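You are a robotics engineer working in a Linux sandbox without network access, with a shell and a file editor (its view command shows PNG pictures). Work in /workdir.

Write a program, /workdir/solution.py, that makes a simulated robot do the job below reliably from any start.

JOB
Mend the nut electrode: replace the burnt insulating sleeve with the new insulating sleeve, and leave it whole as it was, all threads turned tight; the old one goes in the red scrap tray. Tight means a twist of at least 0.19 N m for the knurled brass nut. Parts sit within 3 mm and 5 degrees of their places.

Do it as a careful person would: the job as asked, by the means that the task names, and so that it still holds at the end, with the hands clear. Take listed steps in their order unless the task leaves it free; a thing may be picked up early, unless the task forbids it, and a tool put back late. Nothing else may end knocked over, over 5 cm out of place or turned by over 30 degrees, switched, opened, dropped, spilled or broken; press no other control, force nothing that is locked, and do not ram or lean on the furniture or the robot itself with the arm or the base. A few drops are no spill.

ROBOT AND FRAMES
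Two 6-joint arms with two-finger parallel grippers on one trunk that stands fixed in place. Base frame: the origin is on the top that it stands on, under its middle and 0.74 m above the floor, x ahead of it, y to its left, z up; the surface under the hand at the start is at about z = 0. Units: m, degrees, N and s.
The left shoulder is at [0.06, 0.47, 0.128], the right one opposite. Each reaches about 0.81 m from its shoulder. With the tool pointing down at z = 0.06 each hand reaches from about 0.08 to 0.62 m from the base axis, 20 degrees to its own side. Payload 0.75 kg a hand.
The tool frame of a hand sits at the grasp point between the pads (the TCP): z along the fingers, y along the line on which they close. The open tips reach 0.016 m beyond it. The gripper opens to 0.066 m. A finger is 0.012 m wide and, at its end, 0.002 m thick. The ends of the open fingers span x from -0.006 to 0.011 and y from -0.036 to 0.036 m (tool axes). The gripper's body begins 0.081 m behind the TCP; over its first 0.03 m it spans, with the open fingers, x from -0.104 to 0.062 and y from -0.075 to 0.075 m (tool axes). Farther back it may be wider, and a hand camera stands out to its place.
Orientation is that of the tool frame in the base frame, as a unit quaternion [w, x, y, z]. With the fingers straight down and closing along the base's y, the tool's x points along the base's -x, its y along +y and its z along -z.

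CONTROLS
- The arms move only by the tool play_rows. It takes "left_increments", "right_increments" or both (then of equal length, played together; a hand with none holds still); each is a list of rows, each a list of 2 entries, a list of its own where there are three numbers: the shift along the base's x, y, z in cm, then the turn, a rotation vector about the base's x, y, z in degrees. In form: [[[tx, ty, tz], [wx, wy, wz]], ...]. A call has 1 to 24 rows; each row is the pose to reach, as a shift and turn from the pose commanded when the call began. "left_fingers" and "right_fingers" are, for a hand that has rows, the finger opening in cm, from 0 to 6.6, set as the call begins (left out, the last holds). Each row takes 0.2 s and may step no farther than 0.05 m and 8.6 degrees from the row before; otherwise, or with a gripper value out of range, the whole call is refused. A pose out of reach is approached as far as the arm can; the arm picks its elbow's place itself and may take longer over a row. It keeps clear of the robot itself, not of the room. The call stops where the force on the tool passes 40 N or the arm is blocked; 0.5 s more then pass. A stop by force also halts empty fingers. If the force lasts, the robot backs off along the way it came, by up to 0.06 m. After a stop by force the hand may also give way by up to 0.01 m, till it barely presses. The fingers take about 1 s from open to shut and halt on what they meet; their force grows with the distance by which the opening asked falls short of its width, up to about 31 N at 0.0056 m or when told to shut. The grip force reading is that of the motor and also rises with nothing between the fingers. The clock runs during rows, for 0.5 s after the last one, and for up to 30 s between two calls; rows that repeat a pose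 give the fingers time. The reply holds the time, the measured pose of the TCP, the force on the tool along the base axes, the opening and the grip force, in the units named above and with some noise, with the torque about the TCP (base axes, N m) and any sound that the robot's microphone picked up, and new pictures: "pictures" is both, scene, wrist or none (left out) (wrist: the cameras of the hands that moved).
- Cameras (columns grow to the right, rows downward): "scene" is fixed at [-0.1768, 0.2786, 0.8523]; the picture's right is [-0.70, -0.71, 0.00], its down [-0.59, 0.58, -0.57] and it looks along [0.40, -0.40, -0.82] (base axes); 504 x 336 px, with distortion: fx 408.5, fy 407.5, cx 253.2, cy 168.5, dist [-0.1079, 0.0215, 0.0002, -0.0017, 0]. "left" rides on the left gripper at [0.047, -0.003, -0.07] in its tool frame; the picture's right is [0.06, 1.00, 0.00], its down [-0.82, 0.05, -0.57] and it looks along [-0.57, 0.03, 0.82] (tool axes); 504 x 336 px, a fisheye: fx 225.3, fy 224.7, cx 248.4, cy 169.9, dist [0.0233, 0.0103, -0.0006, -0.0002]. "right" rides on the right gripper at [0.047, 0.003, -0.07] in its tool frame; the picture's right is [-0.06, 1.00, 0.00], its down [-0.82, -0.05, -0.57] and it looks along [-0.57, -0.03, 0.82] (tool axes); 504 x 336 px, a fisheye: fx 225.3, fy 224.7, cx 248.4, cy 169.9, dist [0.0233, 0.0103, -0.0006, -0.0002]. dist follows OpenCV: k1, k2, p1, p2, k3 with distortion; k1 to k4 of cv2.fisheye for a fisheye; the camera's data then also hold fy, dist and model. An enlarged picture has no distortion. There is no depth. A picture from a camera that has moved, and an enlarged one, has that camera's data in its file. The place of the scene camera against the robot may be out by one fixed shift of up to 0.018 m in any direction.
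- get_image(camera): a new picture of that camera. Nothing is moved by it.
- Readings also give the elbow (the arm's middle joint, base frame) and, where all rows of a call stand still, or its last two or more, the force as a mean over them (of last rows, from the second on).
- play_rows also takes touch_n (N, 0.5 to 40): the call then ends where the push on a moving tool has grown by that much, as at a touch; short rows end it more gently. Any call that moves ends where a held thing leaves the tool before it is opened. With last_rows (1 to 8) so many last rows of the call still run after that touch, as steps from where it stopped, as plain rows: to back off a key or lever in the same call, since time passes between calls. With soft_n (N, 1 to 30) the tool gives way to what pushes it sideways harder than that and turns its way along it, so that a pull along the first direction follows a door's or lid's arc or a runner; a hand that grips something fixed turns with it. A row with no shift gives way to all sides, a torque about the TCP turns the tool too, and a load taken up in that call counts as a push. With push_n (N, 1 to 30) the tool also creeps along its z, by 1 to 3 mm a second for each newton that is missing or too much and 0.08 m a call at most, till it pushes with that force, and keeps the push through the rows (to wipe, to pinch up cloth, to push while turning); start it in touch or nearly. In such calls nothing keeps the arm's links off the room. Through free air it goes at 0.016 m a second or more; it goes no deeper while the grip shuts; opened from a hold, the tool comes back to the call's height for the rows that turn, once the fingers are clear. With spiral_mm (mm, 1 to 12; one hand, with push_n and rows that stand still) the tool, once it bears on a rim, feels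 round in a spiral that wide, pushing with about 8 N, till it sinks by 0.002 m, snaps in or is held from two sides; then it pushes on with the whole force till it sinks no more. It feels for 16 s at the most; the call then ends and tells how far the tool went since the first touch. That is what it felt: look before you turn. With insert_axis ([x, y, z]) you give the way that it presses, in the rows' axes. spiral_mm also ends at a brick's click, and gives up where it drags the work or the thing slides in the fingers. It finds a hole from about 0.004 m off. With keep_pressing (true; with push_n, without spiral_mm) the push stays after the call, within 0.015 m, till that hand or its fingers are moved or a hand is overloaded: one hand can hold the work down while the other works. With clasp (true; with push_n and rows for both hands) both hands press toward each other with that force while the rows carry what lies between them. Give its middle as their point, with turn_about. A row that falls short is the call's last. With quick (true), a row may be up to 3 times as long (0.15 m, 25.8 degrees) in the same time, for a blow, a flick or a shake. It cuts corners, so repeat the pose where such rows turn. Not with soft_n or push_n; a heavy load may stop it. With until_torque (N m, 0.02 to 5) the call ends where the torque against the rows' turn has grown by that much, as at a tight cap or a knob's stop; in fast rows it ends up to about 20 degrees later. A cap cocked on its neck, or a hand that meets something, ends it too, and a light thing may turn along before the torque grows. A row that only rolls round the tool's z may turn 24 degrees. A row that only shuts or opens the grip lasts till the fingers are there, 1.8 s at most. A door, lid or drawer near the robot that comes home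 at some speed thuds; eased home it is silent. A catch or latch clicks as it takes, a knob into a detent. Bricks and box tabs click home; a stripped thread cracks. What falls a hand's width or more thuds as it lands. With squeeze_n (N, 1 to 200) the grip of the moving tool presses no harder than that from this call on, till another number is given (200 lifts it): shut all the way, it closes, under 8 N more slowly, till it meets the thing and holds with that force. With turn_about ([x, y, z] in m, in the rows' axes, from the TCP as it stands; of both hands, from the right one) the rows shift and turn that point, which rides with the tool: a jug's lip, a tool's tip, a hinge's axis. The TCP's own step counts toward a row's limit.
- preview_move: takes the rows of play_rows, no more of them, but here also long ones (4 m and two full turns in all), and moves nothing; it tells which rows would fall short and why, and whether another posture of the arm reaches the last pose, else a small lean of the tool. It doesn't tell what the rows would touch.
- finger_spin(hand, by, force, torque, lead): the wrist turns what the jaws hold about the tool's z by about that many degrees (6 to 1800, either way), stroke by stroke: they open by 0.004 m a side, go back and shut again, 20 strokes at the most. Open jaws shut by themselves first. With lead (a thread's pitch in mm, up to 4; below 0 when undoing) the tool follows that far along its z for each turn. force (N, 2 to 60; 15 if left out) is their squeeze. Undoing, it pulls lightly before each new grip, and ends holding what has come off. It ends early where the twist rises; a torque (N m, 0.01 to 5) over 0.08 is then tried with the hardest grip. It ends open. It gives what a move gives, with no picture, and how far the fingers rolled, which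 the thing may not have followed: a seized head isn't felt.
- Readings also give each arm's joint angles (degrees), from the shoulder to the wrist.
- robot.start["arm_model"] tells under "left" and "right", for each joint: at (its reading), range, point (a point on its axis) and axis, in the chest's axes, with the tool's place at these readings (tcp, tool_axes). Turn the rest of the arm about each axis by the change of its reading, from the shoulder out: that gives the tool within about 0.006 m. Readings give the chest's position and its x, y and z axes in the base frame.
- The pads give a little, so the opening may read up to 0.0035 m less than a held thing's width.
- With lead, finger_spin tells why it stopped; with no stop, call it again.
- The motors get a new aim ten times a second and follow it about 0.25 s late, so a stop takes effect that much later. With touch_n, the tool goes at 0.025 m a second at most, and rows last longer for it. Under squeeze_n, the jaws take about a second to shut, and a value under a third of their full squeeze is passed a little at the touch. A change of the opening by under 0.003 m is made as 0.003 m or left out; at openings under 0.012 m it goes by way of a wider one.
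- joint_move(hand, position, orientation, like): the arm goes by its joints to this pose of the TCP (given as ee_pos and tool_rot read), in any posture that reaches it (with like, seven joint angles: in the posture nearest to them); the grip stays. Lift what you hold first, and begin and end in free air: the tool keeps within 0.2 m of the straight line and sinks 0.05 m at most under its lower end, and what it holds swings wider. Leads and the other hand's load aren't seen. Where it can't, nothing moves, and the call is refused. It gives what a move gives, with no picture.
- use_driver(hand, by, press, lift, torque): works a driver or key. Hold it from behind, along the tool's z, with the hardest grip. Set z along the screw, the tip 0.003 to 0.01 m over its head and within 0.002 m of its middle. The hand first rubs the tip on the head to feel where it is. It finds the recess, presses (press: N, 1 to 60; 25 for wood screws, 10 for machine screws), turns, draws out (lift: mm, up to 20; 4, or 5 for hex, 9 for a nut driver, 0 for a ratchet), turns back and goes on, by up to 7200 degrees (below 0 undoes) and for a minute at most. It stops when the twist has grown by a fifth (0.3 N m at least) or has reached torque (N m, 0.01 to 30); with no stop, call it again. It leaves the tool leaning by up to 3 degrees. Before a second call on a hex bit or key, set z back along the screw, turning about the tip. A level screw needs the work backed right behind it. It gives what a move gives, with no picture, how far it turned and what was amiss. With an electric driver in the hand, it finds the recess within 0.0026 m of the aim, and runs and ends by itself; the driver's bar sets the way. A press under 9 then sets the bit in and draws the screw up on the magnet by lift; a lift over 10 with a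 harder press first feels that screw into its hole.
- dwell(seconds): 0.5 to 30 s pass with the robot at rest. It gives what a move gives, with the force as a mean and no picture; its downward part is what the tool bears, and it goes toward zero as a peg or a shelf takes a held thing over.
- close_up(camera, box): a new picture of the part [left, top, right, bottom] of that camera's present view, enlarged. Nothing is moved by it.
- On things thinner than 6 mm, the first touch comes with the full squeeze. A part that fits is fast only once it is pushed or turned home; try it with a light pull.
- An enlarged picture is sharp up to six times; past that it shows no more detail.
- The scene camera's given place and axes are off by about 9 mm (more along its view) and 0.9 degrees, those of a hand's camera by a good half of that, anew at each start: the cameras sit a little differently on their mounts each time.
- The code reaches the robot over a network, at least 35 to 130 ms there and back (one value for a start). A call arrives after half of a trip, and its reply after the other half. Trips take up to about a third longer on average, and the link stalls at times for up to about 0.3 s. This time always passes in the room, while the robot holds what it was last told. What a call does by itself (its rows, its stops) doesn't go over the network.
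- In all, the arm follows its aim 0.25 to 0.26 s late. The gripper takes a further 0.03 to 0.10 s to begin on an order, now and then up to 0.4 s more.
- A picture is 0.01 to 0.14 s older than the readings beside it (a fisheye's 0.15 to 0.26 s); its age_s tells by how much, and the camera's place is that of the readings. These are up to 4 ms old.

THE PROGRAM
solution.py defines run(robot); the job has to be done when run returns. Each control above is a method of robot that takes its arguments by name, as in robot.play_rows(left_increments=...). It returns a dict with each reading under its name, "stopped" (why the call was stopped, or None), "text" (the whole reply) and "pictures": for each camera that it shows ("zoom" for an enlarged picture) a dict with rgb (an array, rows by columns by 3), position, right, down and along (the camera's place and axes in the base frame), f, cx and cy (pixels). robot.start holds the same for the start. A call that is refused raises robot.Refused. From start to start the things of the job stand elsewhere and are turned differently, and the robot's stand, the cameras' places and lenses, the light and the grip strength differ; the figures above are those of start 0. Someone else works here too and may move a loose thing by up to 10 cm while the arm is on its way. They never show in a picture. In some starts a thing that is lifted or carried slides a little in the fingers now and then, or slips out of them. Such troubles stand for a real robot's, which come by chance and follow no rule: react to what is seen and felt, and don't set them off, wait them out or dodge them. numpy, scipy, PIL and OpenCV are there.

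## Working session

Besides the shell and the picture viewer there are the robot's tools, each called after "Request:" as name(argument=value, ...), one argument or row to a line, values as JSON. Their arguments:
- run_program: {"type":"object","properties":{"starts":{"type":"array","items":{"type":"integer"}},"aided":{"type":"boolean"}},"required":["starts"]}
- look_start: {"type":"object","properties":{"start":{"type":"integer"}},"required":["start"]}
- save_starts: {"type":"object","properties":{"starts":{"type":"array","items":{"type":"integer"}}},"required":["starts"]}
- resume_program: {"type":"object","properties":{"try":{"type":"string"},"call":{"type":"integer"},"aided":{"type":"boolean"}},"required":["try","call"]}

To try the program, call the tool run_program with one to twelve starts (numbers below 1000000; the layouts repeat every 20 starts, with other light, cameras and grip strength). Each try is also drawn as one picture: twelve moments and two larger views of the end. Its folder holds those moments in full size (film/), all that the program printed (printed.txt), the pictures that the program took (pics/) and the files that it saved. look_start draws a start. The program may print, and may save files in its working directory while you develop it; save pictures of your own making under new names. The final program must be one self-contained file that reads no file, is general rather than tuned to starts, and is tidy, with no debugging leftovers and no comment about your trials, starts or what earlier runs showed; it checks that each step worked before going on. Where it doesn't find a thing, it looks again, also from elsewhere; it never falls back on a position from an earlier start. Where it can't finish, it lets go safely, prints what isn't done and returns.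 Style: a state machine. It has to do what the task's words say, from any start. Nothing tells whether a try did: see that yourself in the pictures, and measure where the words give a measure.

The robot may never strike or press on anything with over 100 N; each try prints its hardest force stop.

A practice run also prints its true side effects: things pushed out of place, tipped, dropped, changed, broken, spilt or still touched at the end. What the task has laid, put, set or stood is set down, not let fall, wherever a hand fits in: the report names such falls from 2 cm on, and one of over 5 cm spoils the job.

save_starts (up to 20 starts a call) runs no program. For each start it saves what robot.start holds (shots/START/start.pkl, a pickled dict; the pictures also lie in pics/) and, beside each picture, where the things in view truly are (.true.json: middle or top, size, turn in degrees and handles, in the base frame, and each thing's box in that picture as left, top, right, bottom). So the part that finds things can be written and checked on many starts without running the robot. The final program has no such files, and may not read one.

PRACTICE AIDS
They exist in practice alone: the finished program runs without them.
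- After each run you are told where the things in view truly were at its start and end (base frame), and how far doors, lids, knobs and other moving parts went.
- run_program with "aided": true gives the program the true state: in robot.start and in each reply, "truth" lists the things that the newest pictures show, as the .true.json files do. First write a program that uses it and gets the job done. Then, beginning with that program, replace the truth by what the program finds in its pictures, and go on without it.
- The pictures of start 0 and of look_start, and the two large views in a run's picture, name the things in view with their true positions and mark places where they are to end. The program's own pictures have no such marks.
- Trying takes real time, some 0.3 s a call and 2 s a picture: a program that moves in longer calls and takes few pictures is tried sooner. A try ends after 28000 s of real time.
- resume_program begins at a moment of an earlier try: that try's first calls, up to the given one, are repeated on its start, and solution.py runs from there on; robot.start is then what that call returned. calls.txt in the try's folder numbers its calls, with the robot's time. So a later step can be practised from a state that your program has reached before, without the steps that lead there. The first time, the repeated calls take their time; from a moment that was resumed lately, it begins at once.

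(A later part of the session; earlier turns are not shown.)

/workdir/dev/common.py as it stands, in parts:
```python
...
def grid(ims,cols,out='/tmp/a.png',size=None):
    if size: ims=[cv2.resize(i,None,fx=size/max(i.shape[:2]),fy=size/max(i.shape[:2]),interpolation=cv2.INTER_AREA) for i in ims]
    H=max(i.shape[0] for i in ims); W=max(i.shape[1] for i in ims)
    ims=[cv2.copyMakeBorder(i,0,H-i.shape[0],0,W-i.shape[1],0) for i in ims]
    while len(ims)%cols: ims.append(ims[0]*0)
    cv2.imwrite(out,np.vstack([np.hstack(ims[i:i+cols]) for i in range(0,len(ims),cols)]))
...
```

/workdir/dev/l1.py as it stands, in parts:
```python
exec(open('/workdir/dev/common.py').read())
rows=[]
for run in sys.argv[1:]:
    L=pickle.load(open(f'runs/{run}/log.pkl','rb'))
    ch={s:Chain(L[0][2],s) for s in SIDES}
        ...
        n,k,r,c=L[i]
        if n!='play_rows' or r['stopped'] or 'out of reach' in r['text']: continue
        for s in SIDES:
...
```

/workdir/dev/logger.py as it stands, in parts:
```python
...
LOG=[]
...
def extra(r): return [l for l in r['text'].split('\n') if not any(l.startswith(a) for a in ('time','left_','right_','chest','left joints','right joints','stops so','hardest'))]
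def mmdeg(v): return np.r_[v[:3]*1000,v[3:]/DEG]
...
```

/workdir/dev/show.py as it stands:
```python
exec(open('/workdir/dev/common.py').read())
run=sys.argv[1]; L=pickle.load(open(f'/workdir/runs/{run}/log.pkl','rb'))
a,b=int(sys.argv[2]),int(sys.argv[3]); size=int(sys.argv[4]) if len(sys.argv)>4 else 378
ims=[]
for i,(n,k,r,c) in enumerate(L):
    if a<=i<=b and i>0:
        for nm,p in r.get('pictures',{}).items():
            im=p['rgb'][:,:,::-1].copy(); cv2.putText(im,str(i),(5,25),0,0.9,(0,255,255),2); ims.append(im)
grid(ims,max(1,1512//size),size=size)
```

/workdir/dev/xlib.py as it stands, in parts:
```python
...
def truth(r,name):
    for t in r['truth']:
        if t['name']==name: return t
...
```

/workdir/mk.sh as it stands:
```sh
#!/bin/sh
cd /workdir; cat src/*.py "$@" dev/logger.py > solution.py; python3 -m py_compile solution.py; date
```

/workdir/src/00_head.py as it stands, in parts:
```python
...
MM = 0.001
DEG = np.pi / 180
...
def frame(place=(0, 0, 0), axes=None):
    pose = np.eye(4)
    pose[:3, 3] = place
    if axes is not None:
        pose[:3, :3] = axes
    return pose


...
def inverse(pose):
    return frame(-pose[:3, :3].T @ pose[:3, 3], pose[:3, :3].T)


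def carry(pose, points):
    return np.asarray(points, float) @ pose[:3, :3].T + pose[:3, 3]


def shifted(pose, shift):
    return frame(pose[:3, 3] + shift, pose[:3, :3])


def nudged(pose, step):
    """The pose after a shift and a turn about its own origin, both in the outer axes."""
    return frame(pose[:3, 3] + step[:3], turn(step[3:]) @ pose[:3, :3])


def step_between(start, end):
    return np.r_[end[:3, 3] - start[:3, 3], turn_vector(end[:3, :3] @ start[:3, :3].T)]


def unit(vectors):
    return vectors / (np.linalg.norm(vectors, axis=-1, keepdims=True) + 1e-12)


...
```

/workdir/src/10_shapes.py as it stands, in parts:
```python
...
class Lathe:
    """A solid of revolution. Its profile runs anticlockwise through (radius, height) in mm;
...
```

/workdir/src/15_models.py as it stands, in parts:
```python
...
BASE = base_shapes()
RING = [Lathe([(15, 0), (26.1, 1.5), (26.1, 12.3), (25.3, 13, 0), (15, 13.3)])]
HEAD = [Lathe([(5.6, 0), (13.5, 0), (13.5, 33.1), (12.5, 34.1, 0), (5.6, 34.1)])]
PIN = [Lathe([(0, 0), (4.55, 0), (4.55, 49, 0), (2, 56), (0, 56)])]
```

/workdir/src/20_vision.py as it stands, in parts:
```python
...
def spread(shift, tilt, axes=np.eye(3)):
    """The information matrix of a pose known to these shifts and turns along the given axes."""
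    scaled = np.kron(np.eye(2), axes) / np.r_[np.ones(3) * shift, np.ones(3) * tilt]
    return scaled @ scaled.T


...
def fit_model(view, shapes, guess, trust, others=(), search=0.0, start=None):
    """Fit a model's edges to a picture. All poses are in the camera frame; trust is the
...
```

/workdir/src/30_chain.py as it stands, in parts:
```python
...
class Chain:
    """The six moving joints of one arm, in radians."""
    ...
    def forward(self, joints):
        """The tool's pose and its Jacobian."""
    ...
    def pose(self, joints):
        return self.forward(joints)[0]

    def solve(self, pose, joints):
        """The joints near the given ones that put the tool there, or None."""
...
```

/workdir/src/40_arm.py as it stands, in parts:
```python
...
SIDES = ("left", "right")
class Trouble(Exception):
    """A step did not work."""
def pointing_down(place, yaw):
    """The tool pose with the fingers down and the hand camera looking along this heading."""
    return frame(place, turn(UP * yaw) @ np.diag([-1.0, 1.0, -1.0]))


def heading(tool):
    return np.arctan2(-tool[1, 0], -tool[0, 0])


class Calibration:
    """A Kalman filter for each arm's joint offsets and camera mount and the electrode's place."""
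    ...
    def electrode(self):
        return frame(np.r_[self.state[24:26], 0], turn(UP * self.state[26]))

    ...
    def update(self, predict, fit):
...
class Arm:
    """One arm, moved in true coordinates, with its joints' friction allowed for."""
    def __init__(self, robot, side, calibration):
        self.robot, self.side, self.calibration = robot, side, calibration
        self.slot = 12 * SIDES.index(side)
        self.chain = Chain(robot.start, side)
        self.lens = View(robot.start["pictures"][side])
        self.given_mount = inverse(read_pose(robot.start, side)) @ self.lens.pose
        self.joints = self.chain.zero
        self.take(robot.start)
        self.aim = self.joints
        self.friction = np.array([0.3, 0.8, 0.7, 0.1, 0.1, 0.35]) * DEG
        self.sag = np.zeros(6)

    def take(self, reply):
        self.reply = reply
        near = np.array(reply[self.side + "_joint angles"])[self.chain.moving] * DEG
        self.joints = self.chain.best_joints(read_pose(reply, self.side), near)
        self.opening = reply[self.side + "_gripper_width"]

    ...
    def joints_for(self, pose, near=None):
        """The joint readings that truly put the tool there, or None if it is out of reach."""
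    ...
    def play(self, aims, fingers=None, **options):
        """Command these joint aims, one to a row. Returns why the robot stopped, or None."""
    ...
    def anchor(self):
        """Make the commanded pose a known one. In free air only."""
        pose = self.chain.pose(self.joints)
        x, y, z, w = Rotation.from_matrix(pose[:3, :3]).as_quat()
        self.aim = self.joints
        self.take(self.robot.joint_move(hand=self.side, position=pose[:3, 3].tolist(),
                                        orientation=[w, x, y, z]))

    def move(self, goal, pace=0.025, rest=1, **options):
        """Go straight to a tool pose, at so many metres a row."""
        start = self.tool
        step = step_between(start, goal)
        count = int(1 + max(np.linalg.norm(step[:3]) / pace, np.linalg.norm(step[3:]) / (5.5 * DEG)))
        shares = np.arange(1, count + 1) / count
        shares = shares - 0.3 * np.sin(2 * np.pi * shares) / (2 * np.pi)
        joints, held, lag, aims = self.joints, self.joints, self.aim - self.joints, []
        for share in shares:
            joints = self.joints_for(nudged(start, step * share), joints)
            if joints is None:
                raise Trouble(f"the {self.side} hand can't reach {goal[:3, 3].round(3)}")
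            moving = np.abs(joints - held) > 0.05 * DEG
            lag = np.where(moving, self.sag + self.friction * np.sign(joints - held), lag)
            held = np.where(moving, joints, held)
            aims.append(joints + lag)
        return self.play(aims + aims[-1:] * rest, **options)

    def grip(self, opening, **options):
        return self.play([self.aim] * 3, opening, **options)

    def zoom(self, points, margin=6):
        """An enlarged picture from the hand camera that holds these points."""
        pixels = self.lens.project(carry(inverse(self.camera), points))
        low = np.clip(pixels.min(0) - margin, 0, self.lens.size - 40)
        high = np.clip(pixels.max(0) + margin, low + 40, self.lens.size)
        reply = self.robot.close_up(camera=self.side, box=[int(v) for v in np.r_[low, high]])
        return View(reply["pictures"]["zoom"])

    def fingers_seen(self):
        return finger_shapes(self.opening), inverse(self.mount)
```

```bash
cd /workdir; python3 - <<'EOF'
s=open('src/40_arm.py').read()
s=s.replace('''        self.friction = np.array([0.3, 0.8, 0.7, 0.1, 0.1, 0.35]) * DEG
        self.sag = np.zeros(6)
''','''        self.learnt = np.zeros((2, 6))
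''')
a=s.index('    def move(self, goal'); b=s.index('    def grip(')
s=s[:a]+'''    def lag(self, joints, way):
        """How far each joint's aim has to lie beyond its place when it turns this way (+1 or -1)."""
        reach = np.linalg.norm((self.chain.pose(joints)[:3, 3] - self.chain.shoulder)[:2])
        sag = np.array([0, 0.33 - 3.0 * reach, -0.55, 0, 0, 0])
        friction = np.array([0.3, 0.22 + reach, 0.45, 0.1, 0.1, 0.33])
        return (sag + friction * way) * DEG + np.where(way > 0, *self.learnt)

    def follow(self, path, free=True, jiggle=False, **options):
        """Go through these joint readings, one to a row. A free move refines the lags."""
        held, lag, run, aims = self.joints, self.aim - self.joints, np.zeros(6), []
        for joints in path:
            step = np.where(np.abs(joints - held) > 0.04 * DEG, joints - held, 0)
            run = np.where(run * step < 0, 0, run) + step
            lag = np.where(step != 0, self.lag(joints, np.sign(step)), lag)
            held = held + step
            aims.append(held + lag)
        aims.append(aims[-1])
        if jiggle:
            aims[-2] = aims[-2] + np.r_[np.zeros(5), 1.5 * DEG]
        stopped = self.play(aims, **options)
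        if free and not stopped:
            miss = np.clip(held - self.joints, -0.6 * DEG, 0.6 * DEG)
            self.learnt += 0.4 * miss * [run > 0.8 * DEG, run < -0.8 * DEG]
        return stopped

    def move(self, goal, pace=0.025, **options):
        """Go straight to a tool pose, at so many metres a row."""
        start = self.tool
        step = step_between(start, goal)
        count = int(1 + max(np.linalg.norm(step[:3]) / pace, np.linalg.norm(step[3:]) / (5.5 * DEG)))
        shares = np.arange(1, count + 1) / count
        path = [self.joints]
        for share in shares - 0.3 * np.sin(2 * np.pi * shares) / (2 * np.pi):
            path.append(self.joints_for(nudged(start, step * share), path[-1]))
            if path[-1] is None:
                raise Trouble(f"the {self.side} hand can't reach {goal[:3, 3].round(3)}")
        return self.follow(path[1:], **options)

    def settle(self, goal, point=(0, 0, 0.016), slack=0.4 * MM, height=1.5 * MM, tries=5):
        """Trim the pose till this point of the tool is on its goal, by the wrist where that will do."""
        target = carry(goal, point)
        weights = 1 / np.r_[0.2 * MM, 0.2 * MM, height / 2, 0.6 * DEG, 0.6 * DEG, 1.5 * DEG]
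        for attempt in range(tries + 1):
            tool, jacobian = self.chain.forward(self.joints + self.offsets)
            here = carry(tool, point)
            error = np.r_[target - here, step_between(tool, goal)[3:]]
            print('    settle', mmdeg(error))
            if (np.linalg.norm(error[:2]) < slack and abs(error[2]) < height
                    and np.linalg.norm(error[3:5]) < 1.0 * DEG):
                return True
            if attempt < tries:
                jacobian[:3] += np.cross(jacobian[3:].T, here - tool[:3, 3]).T
                used = np.abs(np.linalg.solve(jacobian, error)) > np.r_[0.2, 0.25, 0.35, 0, 0, 0] * DEG
                step = np.linalg.lstsq(jacobian * used * weights[:, None], error * weights)[0]
                self.follow([self.joints + step], jiggle=True)
        return False

    def roll(self, angle, rise=0.0, **options):
        """Turn the last joint alone, so the tool keeps its axis."""
        count = int(1 + abs(angle) / (20 * DEG))
        steps = np.arange(1, count + 1)[:, None] / count * np.r_[np.zeros(5), angle]
        return self.play(list(self.aim + steps) + [self.aim + steps[-1]], **options)

'''+s[b:]
open('src/40_arm.py','w').write(s)
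EOF
cat > dev/h1.py <<'EOF'
def box_pts(c,hx,hy,z0,z1): return [np.r_[c[:2],0]+[a*hx,b*hy,z] for a in(-1,1) for b in (-1,1) for z in (z0,z1)]
def see_fingers(arm):
    v=arm.zoom(carry(arm.tool,[[x,y*(arm.opening/2+0.012),z] for x,z in((0.01,0.018),(-0.01,-0.005)) for y in(-1,1)]),14)
    sh,g=arm.fingers_seen()
    f=max((fit_model(v,sh,g,spread(5*MM,0.4*DEG),search=0.012,start=shifted(g,unit(g[:3,3])*d*MM)) for d in (-6,-3,0,3,6)),key=lambda f:f.support)
    arm.calibration.update(lambda:inverse(arm.mount),f)
    print('fingers',f.support,mmdeg(step_between(g,f.pose)))
def see_base(arm,top,search=0.004,hide=()):
    cal=arm.calibration; E=cal.electrode
    v=arm.zoom(box_pts(E[:3,3],0.047,0.062,0,0.012)+box_pts(E[:3,3],0.02,0.02,0.07,0.11),6+search*1000)
    pred=lambda:inverse(arm.camera)@cal.electrode
    g=pred(); oth=[arm.fingers_seen()]
    f=fit_model(v,BASE,g,spread(0.01,2*DEG),oth+[(s,g@frame([0,0,z])) for s,z in top],search=search)
    f=fit_model(v,BASE,g,spread(0.01,2*DEG),oth+[(s,f.pose@frame([0,0,z])) for s,z in top],start=f.pose)
    print('base',round(f.support,2),mmdeg(step_between(g,f.pose)))
    if f.support>0.6:
        cal.covariance[arm.slot:arm.slot+6,arm.slot:arm.slot+6]+=np.eye(6)*(0.02*DEG)**2
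        cal.update(pred,f)
def tr(robot,n):
    t=robot.truth.get(n); print('  T',n,t and (t['centre'],t['size'],t['yaw'],t.get('tilt'),t.get('foot_top_z')))
NUT0=[Lathe([(0,0),(22,0),(22,20),(0,20)])]
EOF
cat > dev/e5.py <<'EOF'
def experiment(robot):
    cal=Calibration(); L,R=[Arm(robot,s,cal) for s in SIDES]; robot.arms={'left':L,'right':R}
    cal.state[24:26]=robot.truth['copper head']['centre'][:2]
    for a in (L,R): a.anchor()
    R.move(pointing_down([0.28,-0.2,0.25],45*DEG))
    TOP=[(RING,0.080),(HEAD,0.070),(PIN,0.068)]
    E=lambda z,yaw=-67,d=(0,0):pointing_down(cal.electrode[:3,3]+[d[0],d[1],z],yaw*DEG)
    L.move(E(0.19,0),fingers=0.04); see_fingers(L)
    see_base(L,TOP,0.015)
    L.move(E(0.17,-90),fingers=0.066); see_base(L,TOP,0.008)
    L.move(E(0.15,-30)); see_base(L,TOP)
    def G(z,yaw=-67,d=(0,0)): return E(z,yaw,d)@frame([-0.0035,0,0])
    L.move(G(0.125)); see_base(L,TOP); L.settle(G(0.125))
    L.move(G(0.0995),pace=0.005); L.settle(G(0.0995))
    L.grip(0.0); L.grip(0.0); print(L.opening,L.reply['left_finger_force'],extra(L.reply))
    L.move(G(0.16),pace=0.006,free=False)
    P=(-0.11,0.0)
    L.move(G(0.16,d=P)); L.move(G(0.03,d=P)); L.move(G(0.018,d=P),pace=0.003,free=False)
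    L.grip(0.066); L.move(G(0.16,d=P)); L.move(G(0.15))
    TOP=[(NUT0,0.060),(HEAD,0.070),(PIN,0.068)]
    robot.note={'state':'nut'}; see_base(L,TOP)
    L.move(E(0.11,-67),pace=0.01); see_base(L,TOP)
    print('j',L.joints/DEG)
    L.roll(-150*DEG); print('j',L.joints/DEG,heading(L.tool)/DEG); see_base(L,TOP)
    y=heading(L.tool)/DEG
    L.settle(E(0.11,y)); L.move(E(0.083,y),pace=0.005); L.settle(E(0.083,y))
    print('calls',len(LOG)-1)
    def st(t): print(t,'open',L.opening,L.reply['left_finger_force'],'tool',(L.tool[:3,3]-cal.electrode[:3,3])*1000,'lag',(L.aim-L.joints)/DEG,'tq',L.reply['left_torque'],L.reply['left_wrist_force'],extra(L.reply))
    L.grip(0.0); st('shut')
    for i in range(6):
        L.roll(2*DEG); st('small')
    for k in range(2):
        for i in range(3):
            L.roll(96*DEG); st('roll')
        L.grip(0.056); st('open'); L.zoom(box_pts(cal.electrode[:3,3],0.024,0.024,0.05,0.11)); tr(robot,'knurled brass nut')
        L.roll(-288*DEG); st('back')
        L.grip(0.0); st('shut')
    print(L.learnt/DEG)
EOF
./mk.sh dev/h1.py dev/e5.py
```

```text
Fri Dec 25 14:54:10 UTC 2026
```

Request:
run_program(
  starts=[0],
  aided=true,
)

```text
start 0: the program ran to its end; ended at 94 s after 64 calls; force stops 0; side effects: el nut is still touched; picture: runs/008_start0/film.png
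truly, at the start (base frame, m): new insulating sleeve middle [0.189, 0.099, 0.019], turned -161.0 degrees; black guide pin middle [0.25, 0.02, 0.096], turned -90.0 degrees; copper head middle [0.25, 0.02, 0.087], turned -90.0 degrees; white spatter ring middle [0.25, 0.02, 0.087], turned -90.0 degrees; knurled brass nut middle [0.25, 0.02, 0.07], turned -90.0 degrees; scrap top [0.162, -0.273, 0.004], turned -72.0 degrees; leaflet middle [0.476, 0.051, 0.133], turned -93.0 degrees; pin holder middle [0.27, 0.16, 0.011], turned -90.0 degrees; red scrap tray middle [0.162, -0.273, 0.015], turned -72.0 degrees
truly, at the end (base frame, m): new insulating sleeve middle [0.189, 0.099, 0.019], turned -161.0 degrees; black guide pin middle [0.25, 0.02, 0.096], turned -90.0 degrees; copper head middle [0.25, 0.02, 0.087], turned -90.0 degrees; white spatter ring middle [0.14, 0.019, 0.007], turned -90.0 degrees; knurled brass nut middle [0.25, 0.02, 0.073], turned 134.0 degrees; scrap top [0.162, -0.273, 0.004], turned -72.0 degrees; pin holder middle [0.27, 0.16, 0.011], turned -90.0 degrees; leaflet middle [0.476, 0.051, 0.133], turned -93.0 degrees; red scrap tray middle [0.162, -0.273, 0.015], turned -72.0 degrees
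0.9 tool [ 0.09  0.21 81.5 ] lag [ 0.22 -0.55 -0.35 -0.01  0.24  0.93] tq [0.11, 0.14, -0.42] [2.0, -4.8, 7.1] []
small open 0.043 31.0 tool [ 0.09  0.22 81.49] lag [ 0.2  -0.55 -0.35  0.03  0.25  1.13] tq [-0.04, 0.0, -0.43] [1.3, -1.2, 2.8] []
small open 0.043 30.6 tool [ 0.09  0.22 81.48] lag [ 0.18 -0.55 -0.36  0.08  0.25  0.99] tq [-0.16, 0.01, -0.42] [0.3, 2.4, 1.1] []
small open 0.043 30.8 tool [ 0.08  0.22 81.49] lag [ 0.19 -0.57 -0.31  0.07  0.19  1.16] tq [-0.27, -0.02, -0.44] [1.0, 3.4, 0.6] []
small open 0.043 31.0 tool [ 0.09  0.22 81.5 ] lag [ 0.22 -0.58 -0.3  -0.    0.18  1.07] tq [-0.09, 0.15, -0.32] [1.8, 0.3, 4.8] []
roll open 0.043 30.7 tool [-0.02  0.32 81.89] lag [ 0.19 -0.57 -0.24  0.05  0.04  0.52] tq [-0.14, 0.16, -0.1] [1.9, 2.7, 0.0] []
roll open 0.043 30.7 tool [-0.02  0.3  82.11] lag [ 0.23 -0.53 -0.26 -0.06  0.06  0.78] tq [-0.35, 0.08, -0.09] [-0.2, 3.1, 2.4] []
roll open 0.043 30.7 tool [-0.12  0.21 82.4 ] lag [ 0.2  -0.5  -0.25 -0.03  0.07  0.45] tq [-0.09, 0.22, -0.09] [0.5, 0.8, 4.5] []
open open 0.0561 0.0 tool [-0.52  0.41 82.02] lag [ 0.2  -0.56 -0.23 -0.12 -0.04  0.28] tq [-0.01, -0.06, -0.06] [-0.4, 2.4, -0.1] []
  T knurled brass nut ([0.25, 0.02, 0.071], [0.044, 0.044, 0.02], -151.0, 0, [0.061, 0.081])
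back open 0.0561 0.1 tool [-0.64  1.91 81.18] lag [ 0.2  -0.62 -0.3   0.02 -0.34 -0.22] tq [0.03, -0.02, 0.06] [-2.2, 2.5, 0.6] []
shut open 0.0428 31.2 tool [-1.33  0.73 80.9 ] lag [ 0.11 -0.63 -0.33 -0.06 -0.05 -0.05] tq [-0.01, 0.07, 0.01] [0.2, -1.5, 4.9] []
roll open 0.0428 30.3 tool [-0.51 -0.97 81.31] lag [ 0.12 -0.58 -0.33 -0.03  0.46  0.51] tq [-0.04, 0.21, -0.08] [1.5, -1.5, 0.1] []
roll open 0.0428 30.3 tool [ 1.3  -0.   81.69] lag [ 0.31 -0.59 -0.24  0.07  0.26  0.32] tq [-0.3, 0.07, -0.11] [3.0, -2.9, 3.2] []
roll open 0.0426 30.2 tool [ 0.27  1.7  81.87] lag [ 0.26 -0.51 -0.34  0.09 -0.17  0.38] tq [-0.02, 0.06, -0.08] [0.9, 0.7, 5.5] []
open open 0.0556 0.0 tool [ 0.29  0.9  81.39] lag [ 0.25 -0.51 -0.43  0.02  0.17  0.28] tq [0.05, -0.02, -0.05] [1.3, -1.9, 1.3] []
  T knurled brass nut ([0.25, 0.02, 0.073], [0.044, 0.044, 0.02], 135.0, 0, [0.063, 0.083])
back open 0.0556 0.1 tool [ 0.09  1.13 79.95] lag [ 0.18 -0.62 -0.53  0.2   0.27 -0.43] tq [0.05, 0.02, 0.04] [0.9, -1.7, 1.0] []
shut open 0.0429 30.2 tool [-1.42  0.93 80.4 ] lag [ 0.1  -0.54 -0.58 -0.05  0.21 -0.17] tq [-0.03, 0.07, 0.0] [0.6, -1.9, 2.9] []
[[-0.15  0.05 -0.02  0.    0.25 -0.07]
 [ 0.09  0.07 -0.39  0.01  0.07 -0.05]]
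real time 75
```

```bash
cd /workdir; head -48 runs/008_start0/printed.txt | cut -c1-190; python3 dev/show.py 008_start0 30 70 504
```

```text
fingers 1.0 [ 1.56 -0.94 -2.53 -0.23 -0.26  0.57]
base 0.99 [ 3.4  10.09  8.5  -2.83  2.18  0.15]
base 0.97 [ 0.99  0.58  0.67 -0.08  0.53  0.41]
base 0.96 [-0.37 -0.04 -0.08  0.    0.12  0.07]
base 0.94 [ 0.05 -0.29 -0.21 -0.01 -0.    0.08]
    settle [-1.08  0.06 -0.57  0.06  0.14 -0.  ]
    settle [-0.33 -0.03  1.09  0.06 -0.09  0.43]
    settle [-1.56  0.99 -0.96  0.13  0.23 -0.26]
    settle [ 0.5  -0.29  0.98 -0.26 -0.33  0.21]
    settle [-0.5  -0.43  1.55 -0.32  0.02 -0.76]
    settle [ 0.24 -1.34  1.63 -0.38 -0.12  0.04]
    settle [-0.1  -0.47  1.32 -0.1  -0.02 -0.27]
    settle [-0.14  0.1  -0.28  0.18  0.11  0.05]
0.0507 30.9 []
base 0.97 [ 0.33 -0.02  0.16  0.08  0.09  0.07]
base 0.95 [-0.2  -0.09  0.18  0.03 -0.02  0.06]
j [68.17 29.44 70.78 -3.68 80.29  3.92]
j [  68.23   29.47   70.91   -3.67   80.4  -145.88] 143.39045459043683
base 0.98 [ 0.28 -0.36 -0.34 -0.2  -0.11 -0.12]
    settle [-0.95 -1.08  2.14 -0.33 -0.12  0.  ]
    settle [ 1.17 -0.18  3.61 -0.02 -0.61  0.05]
    settle [-0.26  0.39 -1.03 -0.13 -0.36 -0.72]
    settle [-0.88 -0.09  1.32  0.03 -0.01 -0.14]
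    settle [ 1.15 -1.76  1.87 -0.27 -0.48  0.09]
    settle [-0.92  2.56 -2.25  0.94  0.08 -0.51]
    settle [-0.92 -0.41  0.63  0.03  0.09  0.08]
    settle [-0.29 -0.4   1.51  0.06 -0.06 -0.27]
    settle [ 0.34 -0.16  3.06  0.15 -0.23  0.02]
    settle [-0.1   0.58 -2.01 -0.06 -0.21  0.03]
    settle [-0.27 -0.14  1.32 -0.08 -0.06  0.04]
calls 43
shut open 0.043 30.9 tool [ 0.09  0.22 81.49] lag [ 0.2  -0.55 -0.35  0.03  0.24 -0.35] tq [-0.01, -0.04, 0.09] [1.6, 0.3, 3.6] []
small open 0.043 30.6 tool [ 0.09  0.22 81.49] lag [ 0.2  -0.55 -0.35  0.04  0.24  1.26] tq [-0.09, -0.08, -0.45] [-0.2, 2.6, 1.3] []
small open 0.043 30.9 tool [ 0.09  0.21 81.5 ] lag [ 0.22 -0.55 -0.35 -0.01  0.24  0.93] tq [0.11, 0.14, -0.42] [2.0, -4.8, 7.1] []
small open 0.043 31.0 tool [ 0.09  0.22 81.49] lag [ 0.2  -0.55 -0.35  0.03  0.25  1.13] tq [-0.04, 0.0, -0.43] [1.3, -1.2, 2.8] []
small open 0.043 30.6 tool [ 0.09  0.22 81.48] lag [ 0.18 -0.55 -0.36  0.08  0.25  0.99] tq [-0.16, 0.01, -0.42] [0.3, 2.4, 1.1] []
small open 0.043 30.8 tool [ 0.08  0.22 81.49] lag [ 0.19 -0.57 -0.31  0.07  0.19  1.16] tq [-0.27, -0.02, -0.44] [1.0, 3.4, 0.6] []
small open 0.043 31.0 tool [ 0.09  0.22 81.5 ] lag [ 0.22 -0.58 -0.3  -0.    0.18  1.07] tq [-0.09, 0.15, -0.32] [1.8, 0.3, 4.8] []
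roll open 0.043 30.7 tool [-0.02  0.32 81.89] lag [ 0.19 -0.57 -0.24  0.05  0.04  0.52] tq [-0.14, 0.16, -0.1] [1.9, 2.7, 0.0] []
roll open 0.043 30.7 tool [-0.02  0.3  82.11] lag [ 0.23 -0.53 -0.26 -0.06  0.06  0.78] tq [-0.35, 0.08, -0.09] [-0.2, 3.1, 2.4] []
roll open 0.043 30.7 tool [-0.12  0.21 82.4 ] lag [ 0.2  -0.5  -0.25 -0.03  0.07  0.45] tq [-0.09, 0.22, -0.09] [0.5, 0.8, 4.5] []
open open 0.0561 0.0 tool [-0.52  0.41 82.02] lag [ 0.2  -0.56 -0.23 -0.12 -0.04  0.28] tq [-0.01, -0.06, -0.06] [-0.4, 2.4, -0.1] []
  T knurled brass nut ([0.25, 0.02, 0.071], [0.044, 0.044, 0.02], -151.0, 0, [0.061, 0.081])
back open 0.0561 0.1 tool [-0.64  1.91 81.18] lag [ 0.2  -0.62 -0.3   0.02 -0.34 -0.22] tq [0.03, -0.02, 0.06] [-2.2, 2.5, 0.6] []
shut open 0.0428 31.2 tool [-1.33  0.73 80.9 ] lag [ 0.11 -0.63 -0.33 -0.06 -0.05 -0.05] tq [-0.01, 0.07, 0.01] [0.2, -1.5, 4.9] []
roll open 0.0428 30.3 tool [-0.51 -0.97 81.31] lag [ 0.12 -0.58 -0.33 -0.03  0.46  0.51] tq [-0.04, 0.21, -0.08] [1.5, -1.5, 0.1] []
roll open 0.0428 30.3 tool [ 1.3  -0.   81.69] lag [ 0.31 -0.59 -0.24  0.07  0.26  0.32] tq [-0.3, 0.07, -0.11] [3.0, -2.9, 3.2] []
roll open 0.0426 30.2 tool [ 0.27  1.7  81.87] lag [ 0.26 -0.51 -0.34  0.09 -0.17  0.38] tq [-0.02, 0.06, -0.08] [0.9, 0.7, 5.5] []
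```

View /tmp/a.png

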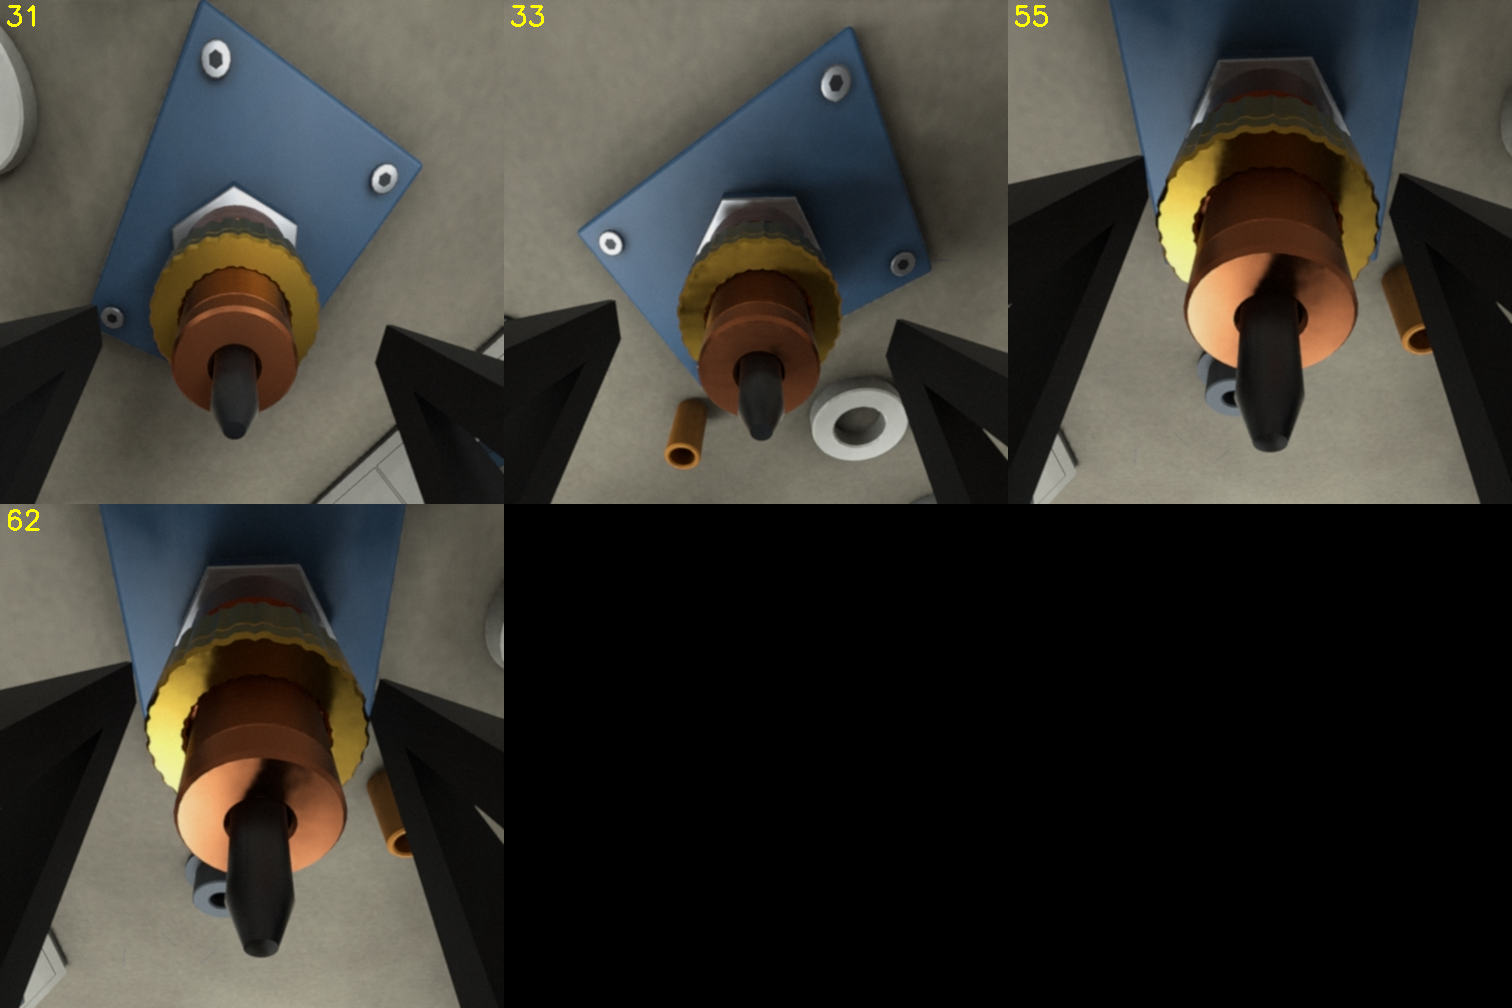

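```bash
cd /workdir; cat > dev/l2.py <<'EOF'
exec(open('/workdir/dev/common.py').read())
import matplotlib; matplotlib.use('Agg'); import matplotlib.pyplot as plt
fig,ax=plt.subplots(2,3,figsize=(15,9))
for run in sys.argv[1:]:
    L=pickle.load(open(f'runs/{run}/log.pkl','rb')); C=Chain(L[0][2],'left'); X=[]
    for i in range(1,len(L)-1):
        n,k,r,c=L[i]
        if n!='play_rows' or 'left_increments' not in k or 'left_mean force' not in r: continue
        b=L[i+1][3]['left']; J=C.forward(b['joints'])[1]
        X.append(np.r_[(b['aim']-b['joints'])/DEG,-J.T@np.r_[r['left_mean force'],r['left_torque']]])
    X=np.array(X); print(len(X))
    for j in range(6): ax.flat[j].plot(X[:,j],X[:,6+j],'.'); ax.flat[j].grid(True)
plt.tight_layout(); plt.savefig('/tmp/a.png',dpi=80)
EOF
python3 dev/l2.py 006_start2 007_start2 008_start0 || python3 -c "import matplotlib"
```

```text
Traceback (most recent call last):
  File "/workdir/dev/l2.py", line 2, in <module>
    import matplotlib; matplotlib.use('Agg'); import matplotlib.pyplot as plt
    ^^^^^^^^^^^^^^^^^
ModuleNotFoundError: No module named 'matplotlib'
Traceback (most recent call last):
  File "<string>", line 1, in <module>
    import matplotlib
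ModuleNotFoundError: No module named 'matplotlib'
```

```bash
cd /workdir; cat >> dev/common.py <<'EOF'
def plot(series,title='',size=(400,300),line=False):
    im=np.full((size[1],size[0],3),255,np.uint8); A=np.vstack([np.c_[x,y] for x,y in series]); lo,hi=A.min(0),A.max(0); d=(hi-lo)*0.05+1e-9; lo=lo-d; hi=hi+d
    P=lambda x,y:(int(40+(x-lo[0])/(hi[0]-lo[0])*(size[0]-45)),int(size[1]-18-(y-lo[1])/(hi[1]-lo[1])*(size[1]-35)))
    for k in (0,1):
        s=10**np.floor(np.log10((hi[k]-lo[k])/2)); s*=[1,2,5][int((hi[k]-lo[k])/s>7)+int((hi[k]-lo[k])/s>14)]
        for t in np.arange(np.ceil(lo[k]/s)*s,hi[k],s):
            a,b=(P(t,lo[1]),P(t,hi[1])) if k==0 else (P(lo[0],t),P(hi[0],t)); cv2.line(im,a,b,(215,215,215)); cv2.putText(im,'%g'%round(t,6),(a[0]-10,a[1]+13) if k==0 else (2,a[1]+4),0,0.38,(0,0,0))
    for i,(x,y) in enumerate(series):
        col=[(200,0,0),(0,0,220),(0,150,0),(0,150,200),(200,0,200),(100,100,100)][i%6]; pts=[P(a,b) for a,b in zip(x,y)]
        for p in pts: cv2.circle(im,p,2,col,-1)
        if line: cv2.polylines(im,[np.array(pts)],False,col)
    cv2.putText(im,title,(45,13),0,0.45,(0,0,0)); return im
EOF
cat > dev/l2.py <<'EOF'
exec(open('/workdir/dev/common.py').read())
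S=[]
for run in sys.argv[1:]:
    L=pickle.load(open(f'runs/{run}/log.pkl','rb')); C=Chain(L[0][2],'left'); X=[]
    for i in range(1,len(L)-1):
        n,k,r,c=L[i]
        if n!='play_rows' or 'left_increments' not in k: continue
        b=L[i+1][3]['left']; J=C.forward(b['joints'])[1]
        X.append(np.r_[(b['aim']-b['joints'])/DEG,-J.T@np.r_[r.get('left_mean force',r['left_wrist_force']),r['left_torque']]])
    S.append(np.array(X)); print(len(X))
grid([plot([(X[:,j],X[:,6+j]) for X in S],f'j{j+1}') for j in range(6)],3)
EOF
python3 dev/l2.py 006_start2 007_start2 008_start0
```

```text
184
115
50
```

View /tmp/a.png

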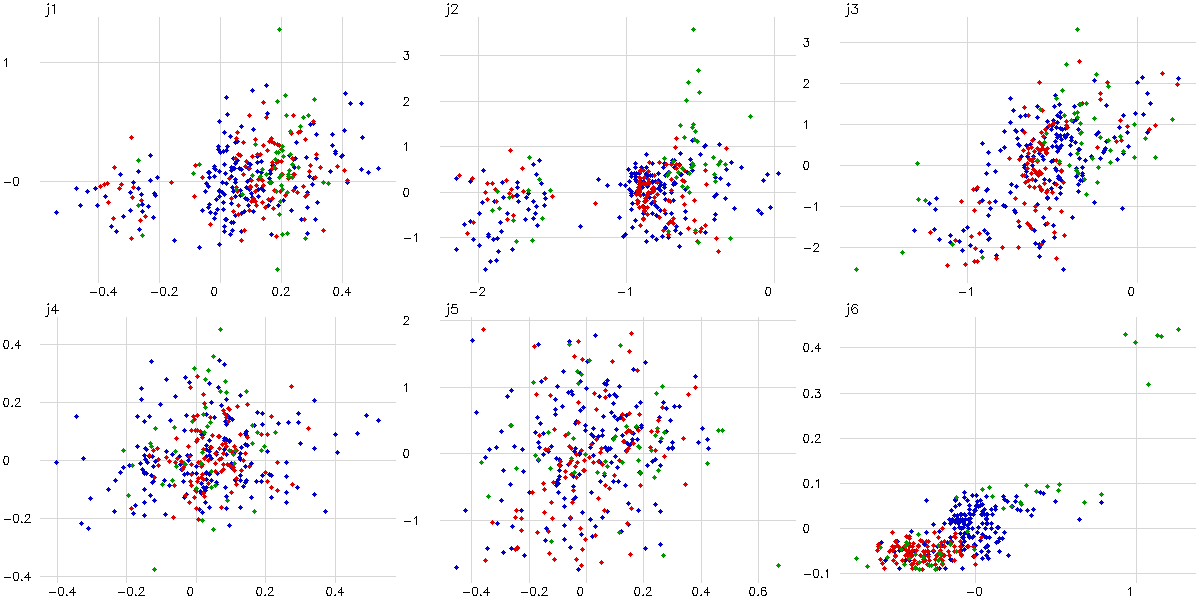

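```bash
cd /workdir; cat > dev/e6.py <<'EOF'
def experiment(robot):
    cal=Calibration(); L,R=[Arm(robot,s,cal) for s in SIDES]; robot.arms={'left':L,'right':R}
    for a in (L,R): a.anchor()
    R.move(pointing_down([0.28,-0.25,0.25],45*DEG))
    L.move(pointing_down([0.2,0.0,0.19],-67*DEG)); L.move(pointing_down([0.2,0.0,0.16],-67*DEG))
    q=L.aim.copy(); j0=L.joints.copy()
    def jm(aim):
        pose=L.chain.pose(aim); x,y,z,w=Rotation.from_matrix(pose[:3,:3]).as_quat(); t=L.reply['time']
        L.take(robot.joint_move(hand='left',position=pose[:3,3].tolist(),orientation=[w,x,y,z])); L.aim=aim
        return L.reply['time']-t
    def show(name,out): 
        out=np.array(out); print(name); print(out.T)
    for w in (0,1.0,3.0):
        out=[]
        for i in range(8):
            L.play([q+np.r_[0,0,0,0,0,w*DEG],q,q]); out.append((L.joints-j0)/DEG)
        show(f'wiggle {w}',out)
    out=[]
    for i in range(4): dt=jm(q); out.append((L.joints-j0)/DEG)
    show(f'joint_move same {dt}',out)
    for j in (4,3,0):
        out=[]
        for d in list(range(1,7))+list(range(5,-3,-1)):
            qq=q.copy(); qq[j]+=d*0.1*DEG; dt=jm(qq); out.append((L.joints-j0)/DEG)
        show(f'joint_move {j} {dt}',out)
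    out=[]
    for d in range(1,16):
        qq=q.copy(); qq[4]+=d*0.1*DEG; L.play([qq,qq]); out.append((L.joints-j0)/DEG)
    show('rows 4',out)
EOF
./mk.sh dev/h1.py dev/e6.py
```

```text
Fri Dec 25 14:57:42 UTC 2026
```

Request:
run_program(
  starts=[0],
  aided=true,
)

```text
start 0: the program ran to its end; ended at 96 s after 90 calls; force stops 0; side effects: none; picture: runs/009_start0/film.png
truly, at the start (base frame, m): new insulating sleeve middle [0.189, 0.099, 0.019], turned -161.0 degrees; black guide pin middle [0.25, 0.02, 0.096], turned -90.0 degrees; copper head middle [0.25, 0.02, 0.087], turned -90.0 degrees; white spatter ring middle [0.25, 0.02, 0.087], turned -90.0 degrees; knurled brass nut middle [0.25, 0.02, 0.07], turned -90.0 degrees; scrap top [0.162, -0.273, 0.004], turned -72.0 degrees; leaflet middle [0.476, 0.051, 0.133], turned -93.0 degrees; pin holder middle [0.27, 0.16, 0.011], turned -90.0 degrees; red scrap tray middle [0.162, -0.273, 0.015], turned -72.0 degrees
truly, at the end (base frame, m): new insulating sleeve middle [0.189, 0.099, 0.019], turned -161.0 degrees; black guide pin middle [0.25, 0.02, 0.096], turned -90.0 degrees; copper head middle [0.25, 0.02, 0.087], turned -90.0 degrees; white spatter ring middle [0.25, 0.02, 0.087], turned -90.0 degrees; knurled brass nut middle [0.25, 0.02, 0.07], turned -90.0 degrees; scrap top [0.162, -0.273, 0.004], turned -72.0 degrees; pin holder middle [0.27, 0.16, 0.011], turned -90.0 degrees; red scrap tray middle [0.162, -0.273, 0.015], turned -72.0 degrees; leaflet middle [0.476, 0.051, 0.133], turned -93.0 degrees
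0.38]
 [ 0.65  0.88  0.6   0.71  1.    0.83  0.81  1.02]]
joint_move same 0.8000000000000043
[[ 0.22  0.22  0.23  0.23]
 [ 0.35  0.35  0.36  0.36]
 [-0.25 -0.25 -0.26 -0.26]
 [-0.05 -0.05 -0.05 -0.05]
 [ 0.37  0.37  0.36  0.36]
 [ 1.03  1.03  1.03  1.03]]
joint_move 4 0.8999999999999986
[[ 0.23  0.23  0.23  0.23  0.24  0.26  0.26  0.23  0.23  0.23  0.23  0.23  0.23  0.23]
 [ 0.37  0.37  0.38  0.38  0.38  0.41  0.41  0.4   0.4   0.4   0.4   0.4   0.4   0.4 ]
 [-0.26 -0.26 -0.25 -0.23 -0.22 -0.21 -0.21 -0.24 -0.24 -0.24 -0.24 -0.24 -0.24 -0.24]
 [-0.05 -0.04 -0.04 -0.04 -0.04 -0.03 -0.03 -0.02 -0.02 -0.02 -0.05 -0.05 -0.05 -0.05]
 [ 0.29  0.36  0.35  0.36  0.36  1.08  1.08  0.77  0.77  0.77  0.37  0.37  0.37  0.37]
 [ 0.98  0.85  0.85  0.85  0.85  0.64  0.64  0.45  0.45  0.45  0.44  0.44  0.44  0.44]]
joint_move 3 0.9000000000000057
[[ 0.23  0.23  0.22  0.25  0.24  0.25  0.23  0.23  0.23  0.24  0.24  0.23  0.23  0.23]
 [ 0.41  0.41  0.41  0.43  0.46  0.43  0.44  0.44  0.46  0.49  0.47  0.46  0.49  0.49]
 [-0.25 -0.25 -0.25 -0.26 -0.31 -0.24 -0.23 -0.23 -0.27 -0.34 -0.28 -0.26 -0.29 -0.27]
 [-0.05 -0.05 -0.    0.18  0.22  0.4   0.44  0.44  0.44  0.18  0.18  0.18  0.18  0.18]
 [ 0.36  0.36  0.36  0.33  0.36  0.37  0.36  0.36  0.4   0.26  0.17  0.11  0.15  0.16]
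 [ 0.45  0.45  0.44  0.45  0.44  0.44  0.43  0.43  0.43  0.44  0.45  0.44  0.44  0.44]]
joint_move 0 0.8999999999999915
[[ 0.23  0.24  0.24  0.25  0.32  0.4   0.43  0.44  0.44  0.44  0.44  0.45  0.45  0.29]
 [ 0.49  0.49  0.48  0.48  0.49  0.48  0.48  0.48  0.48  0.48  0.48  0.49  0.48  0.51]
 [-0.27 -0.24 -0.23 -0.23 -0.23 -0.24 -0.25 -0.24 -0.24 -0.24 -0.23 -0.25 -0.24 -0.25]
 [ 0.18  0.18  0.17  0.17  0.17  0.15  0.16  0.17  0.17  0.17 -0.06 -0.1  -0.1   0.07]
 [ 0.16  0.16  0.17  0.36  0.35  0.35  0.35  0.36  0.36  0.36  0.16  0.24  0.25  0.29]
 [ 0.44  0.44  0.4   0.4   0.44  0.4   0.41  0.42  0.42  0.42  0.42  0.43  0.43  0.42]]
rows 4
[[ 0.28  0.28  0.28  0.28  0.28  0.29  0.29  0.29  0.29  0.28  0.28  0.28  0.26  0.26  0.25]
 [ 0.51  0.49  0.49  0.51  0.53  0.51  0.51  0.51  0.5   0.51  0.51  0.5   0.53  0.54  0.54]
 [-0.25 -0.19 -0.19 -0.21 -0.25 -0.22 -0.25 -0.24 -0.22 -0.24 -0.24 -0.24 -0.31 -0.33 -0.36]
 [ 0.09  0.12  0.12  0.12  0.11  0.1   0.1   0.1   0.1   0.09  0.09  0.09  0.1   0.1   0.1 ]
 [ 0.29  0.47  0.47  0.5   0.66  1.05  1.04  0.98  0.99  1.35  1.35  1.36  1.78  1.78  1.77]
 [ 0.42  0.42  0.42  0.42  0.42  0.42  0.42  0.43  0.42  0.42  0.42  0.42  0.41  0.41  0.41]]
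real time 62
```

```bash
cd /workdir; head -42 runs/009_start0/printed.txt
```

```text
wiggle 0
[[ 0.01  0.02  0.06  0.07  0.06  0.07  0.08  0.09]
 [ 0.03  0.01 -0.01 -0.02 -0.   -0.    0.01 -0.01]
 [-0.    0.06  0.12  0.17  0.16  0.12  0.11  0.11]
 [-0.01 -0.01  0.    0.    0.04 -0.01 -0.01 -0.  ]
 [ 0.04  0.01 -0.03 -0.04 -0.02  0.28  0.27  0.28]
 [ 0.06  0.06  0.08  0.08  0.08  0.08  0.09  0.09]]
wiggle 1.0
[[ 0.1   0.1   0.12  0.13  0.14  0.14  0.13  0.12]
 [ 0.06  0.09  0.1   0.1   0.11  0.22  0.23  0.27]
 [ 0.08  0.08  0.03  0.04  0.05 -0.03 -0.05 -0.07]
 [-0.05 -0.02 -0.04 -0.04 -0.04 -0.05 -0.02 -0.04]
 [ 0.13  0.44  0.03  0.02  0.02  0.36  0.26 -0.06]
 [ 0.81  0.82  0.83  0.83  0.81  0.81  0.57  0.7 ]]
wiggle 3.0
[[ 0.13  0.14  0.19  0.16  0.18  0.18  0.16  0.22]
 [ 0.29  0.27  0.29  0.3   0.36  0.37  0.32  0.34]
 [-0.08 -0.04 -0.09 -0.18 -0.27 -0.28 -0.19 -0.24]
 [-0.04  0.04 -0.04  0.04 -0.01  0.    0.05 -0.05]
 [ 0.11 -0.05  0.24  0.21  0.58  0.33  0.1   0.38]
 [ 0.65  0.88  0.6   0.71  1.    0.83  0.81  1.02]]
joint_move same 0.8000000000000043
[[ 0.22  0.22  0.23  0.23]
 [ 0.35  0.35  0.36  0.36]
 [-0.25 -0.25 -0.26 -0.26]
 [-0.05 -0.05 -0.05 -0.05]
 [ 0.37  0.37  0.36  0.36]
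 [ 1.03  1.03  1.03  1.03]]
joint_move 4 0.8999999999999986
[[ 0.23  0.23  0.23  0.23  0.24  0.26  0.26  0.23  0.23  0.23  0.23  0.23  0.23  0.23]
 [ 0.37  0.37  0.38  0.38  0.38  0.41  0.41  0.4   0.4   0.4   0.4   0.4   0.4   0.4 ]
 [-0.26 -0.26 -0.25 -0.23 -0.22 -0.21 -0.21 -0.24 -0.24 -0.24 -0.24 -0.24 -0.24 -0.24]
 [-0.05 -0.04 -0.04 -0.04 -0.04 -0.03 -0.03 -0.02 -0.02 -0.02 -0.05 -0.05 -0.05 -0.05]
 [ 0.29  0.36  0.35  0.36  0.36  1.08  1.08  0.77  0.77  0.77  0.37  0.37  0.37  0.37]
 [ 0.98  0.85  0.85  0.85  0.85  0.64  0.64  0.45  0.45  0.45  0.44  0.44  0.44  0.44]]
joint_move 3 0.9000000000000057
[[ 0.23  0.23  0.22  0.25  0.24  0.25  0.23  0.23  0.23  0.24  0.24  0.23  0.23  0.23]
 [ 0.41  0.41  0.41  0.43  0.46  0.43  0.44  0.44  0.46  0.49  0.47  0.46  0.49  0.49]
 [-0.25 -0.25 -0.25 -0.26 -0.31 -0.24 -0.23 -0.23 -0.27 -0.34 -0.28 -0.26 -0.29 -0.27]
 [-0.05 -0.05 -0.    0.18  0.22  0.4   0.44  0.44  0.44  0.18  0.18  0.18  0.18  0.18]
 [ 0.36  0.36  0.36  0.33  0.36  0.37  0.36  0.36  0.4   0.26  0.17  0.11  0.15  0.16]
 [ 0.45  0.45  0.44  0.45  0.44  0.44  0.43  0.43  0.43  0.44  0.45  0.44  0.44  0.44]]
```

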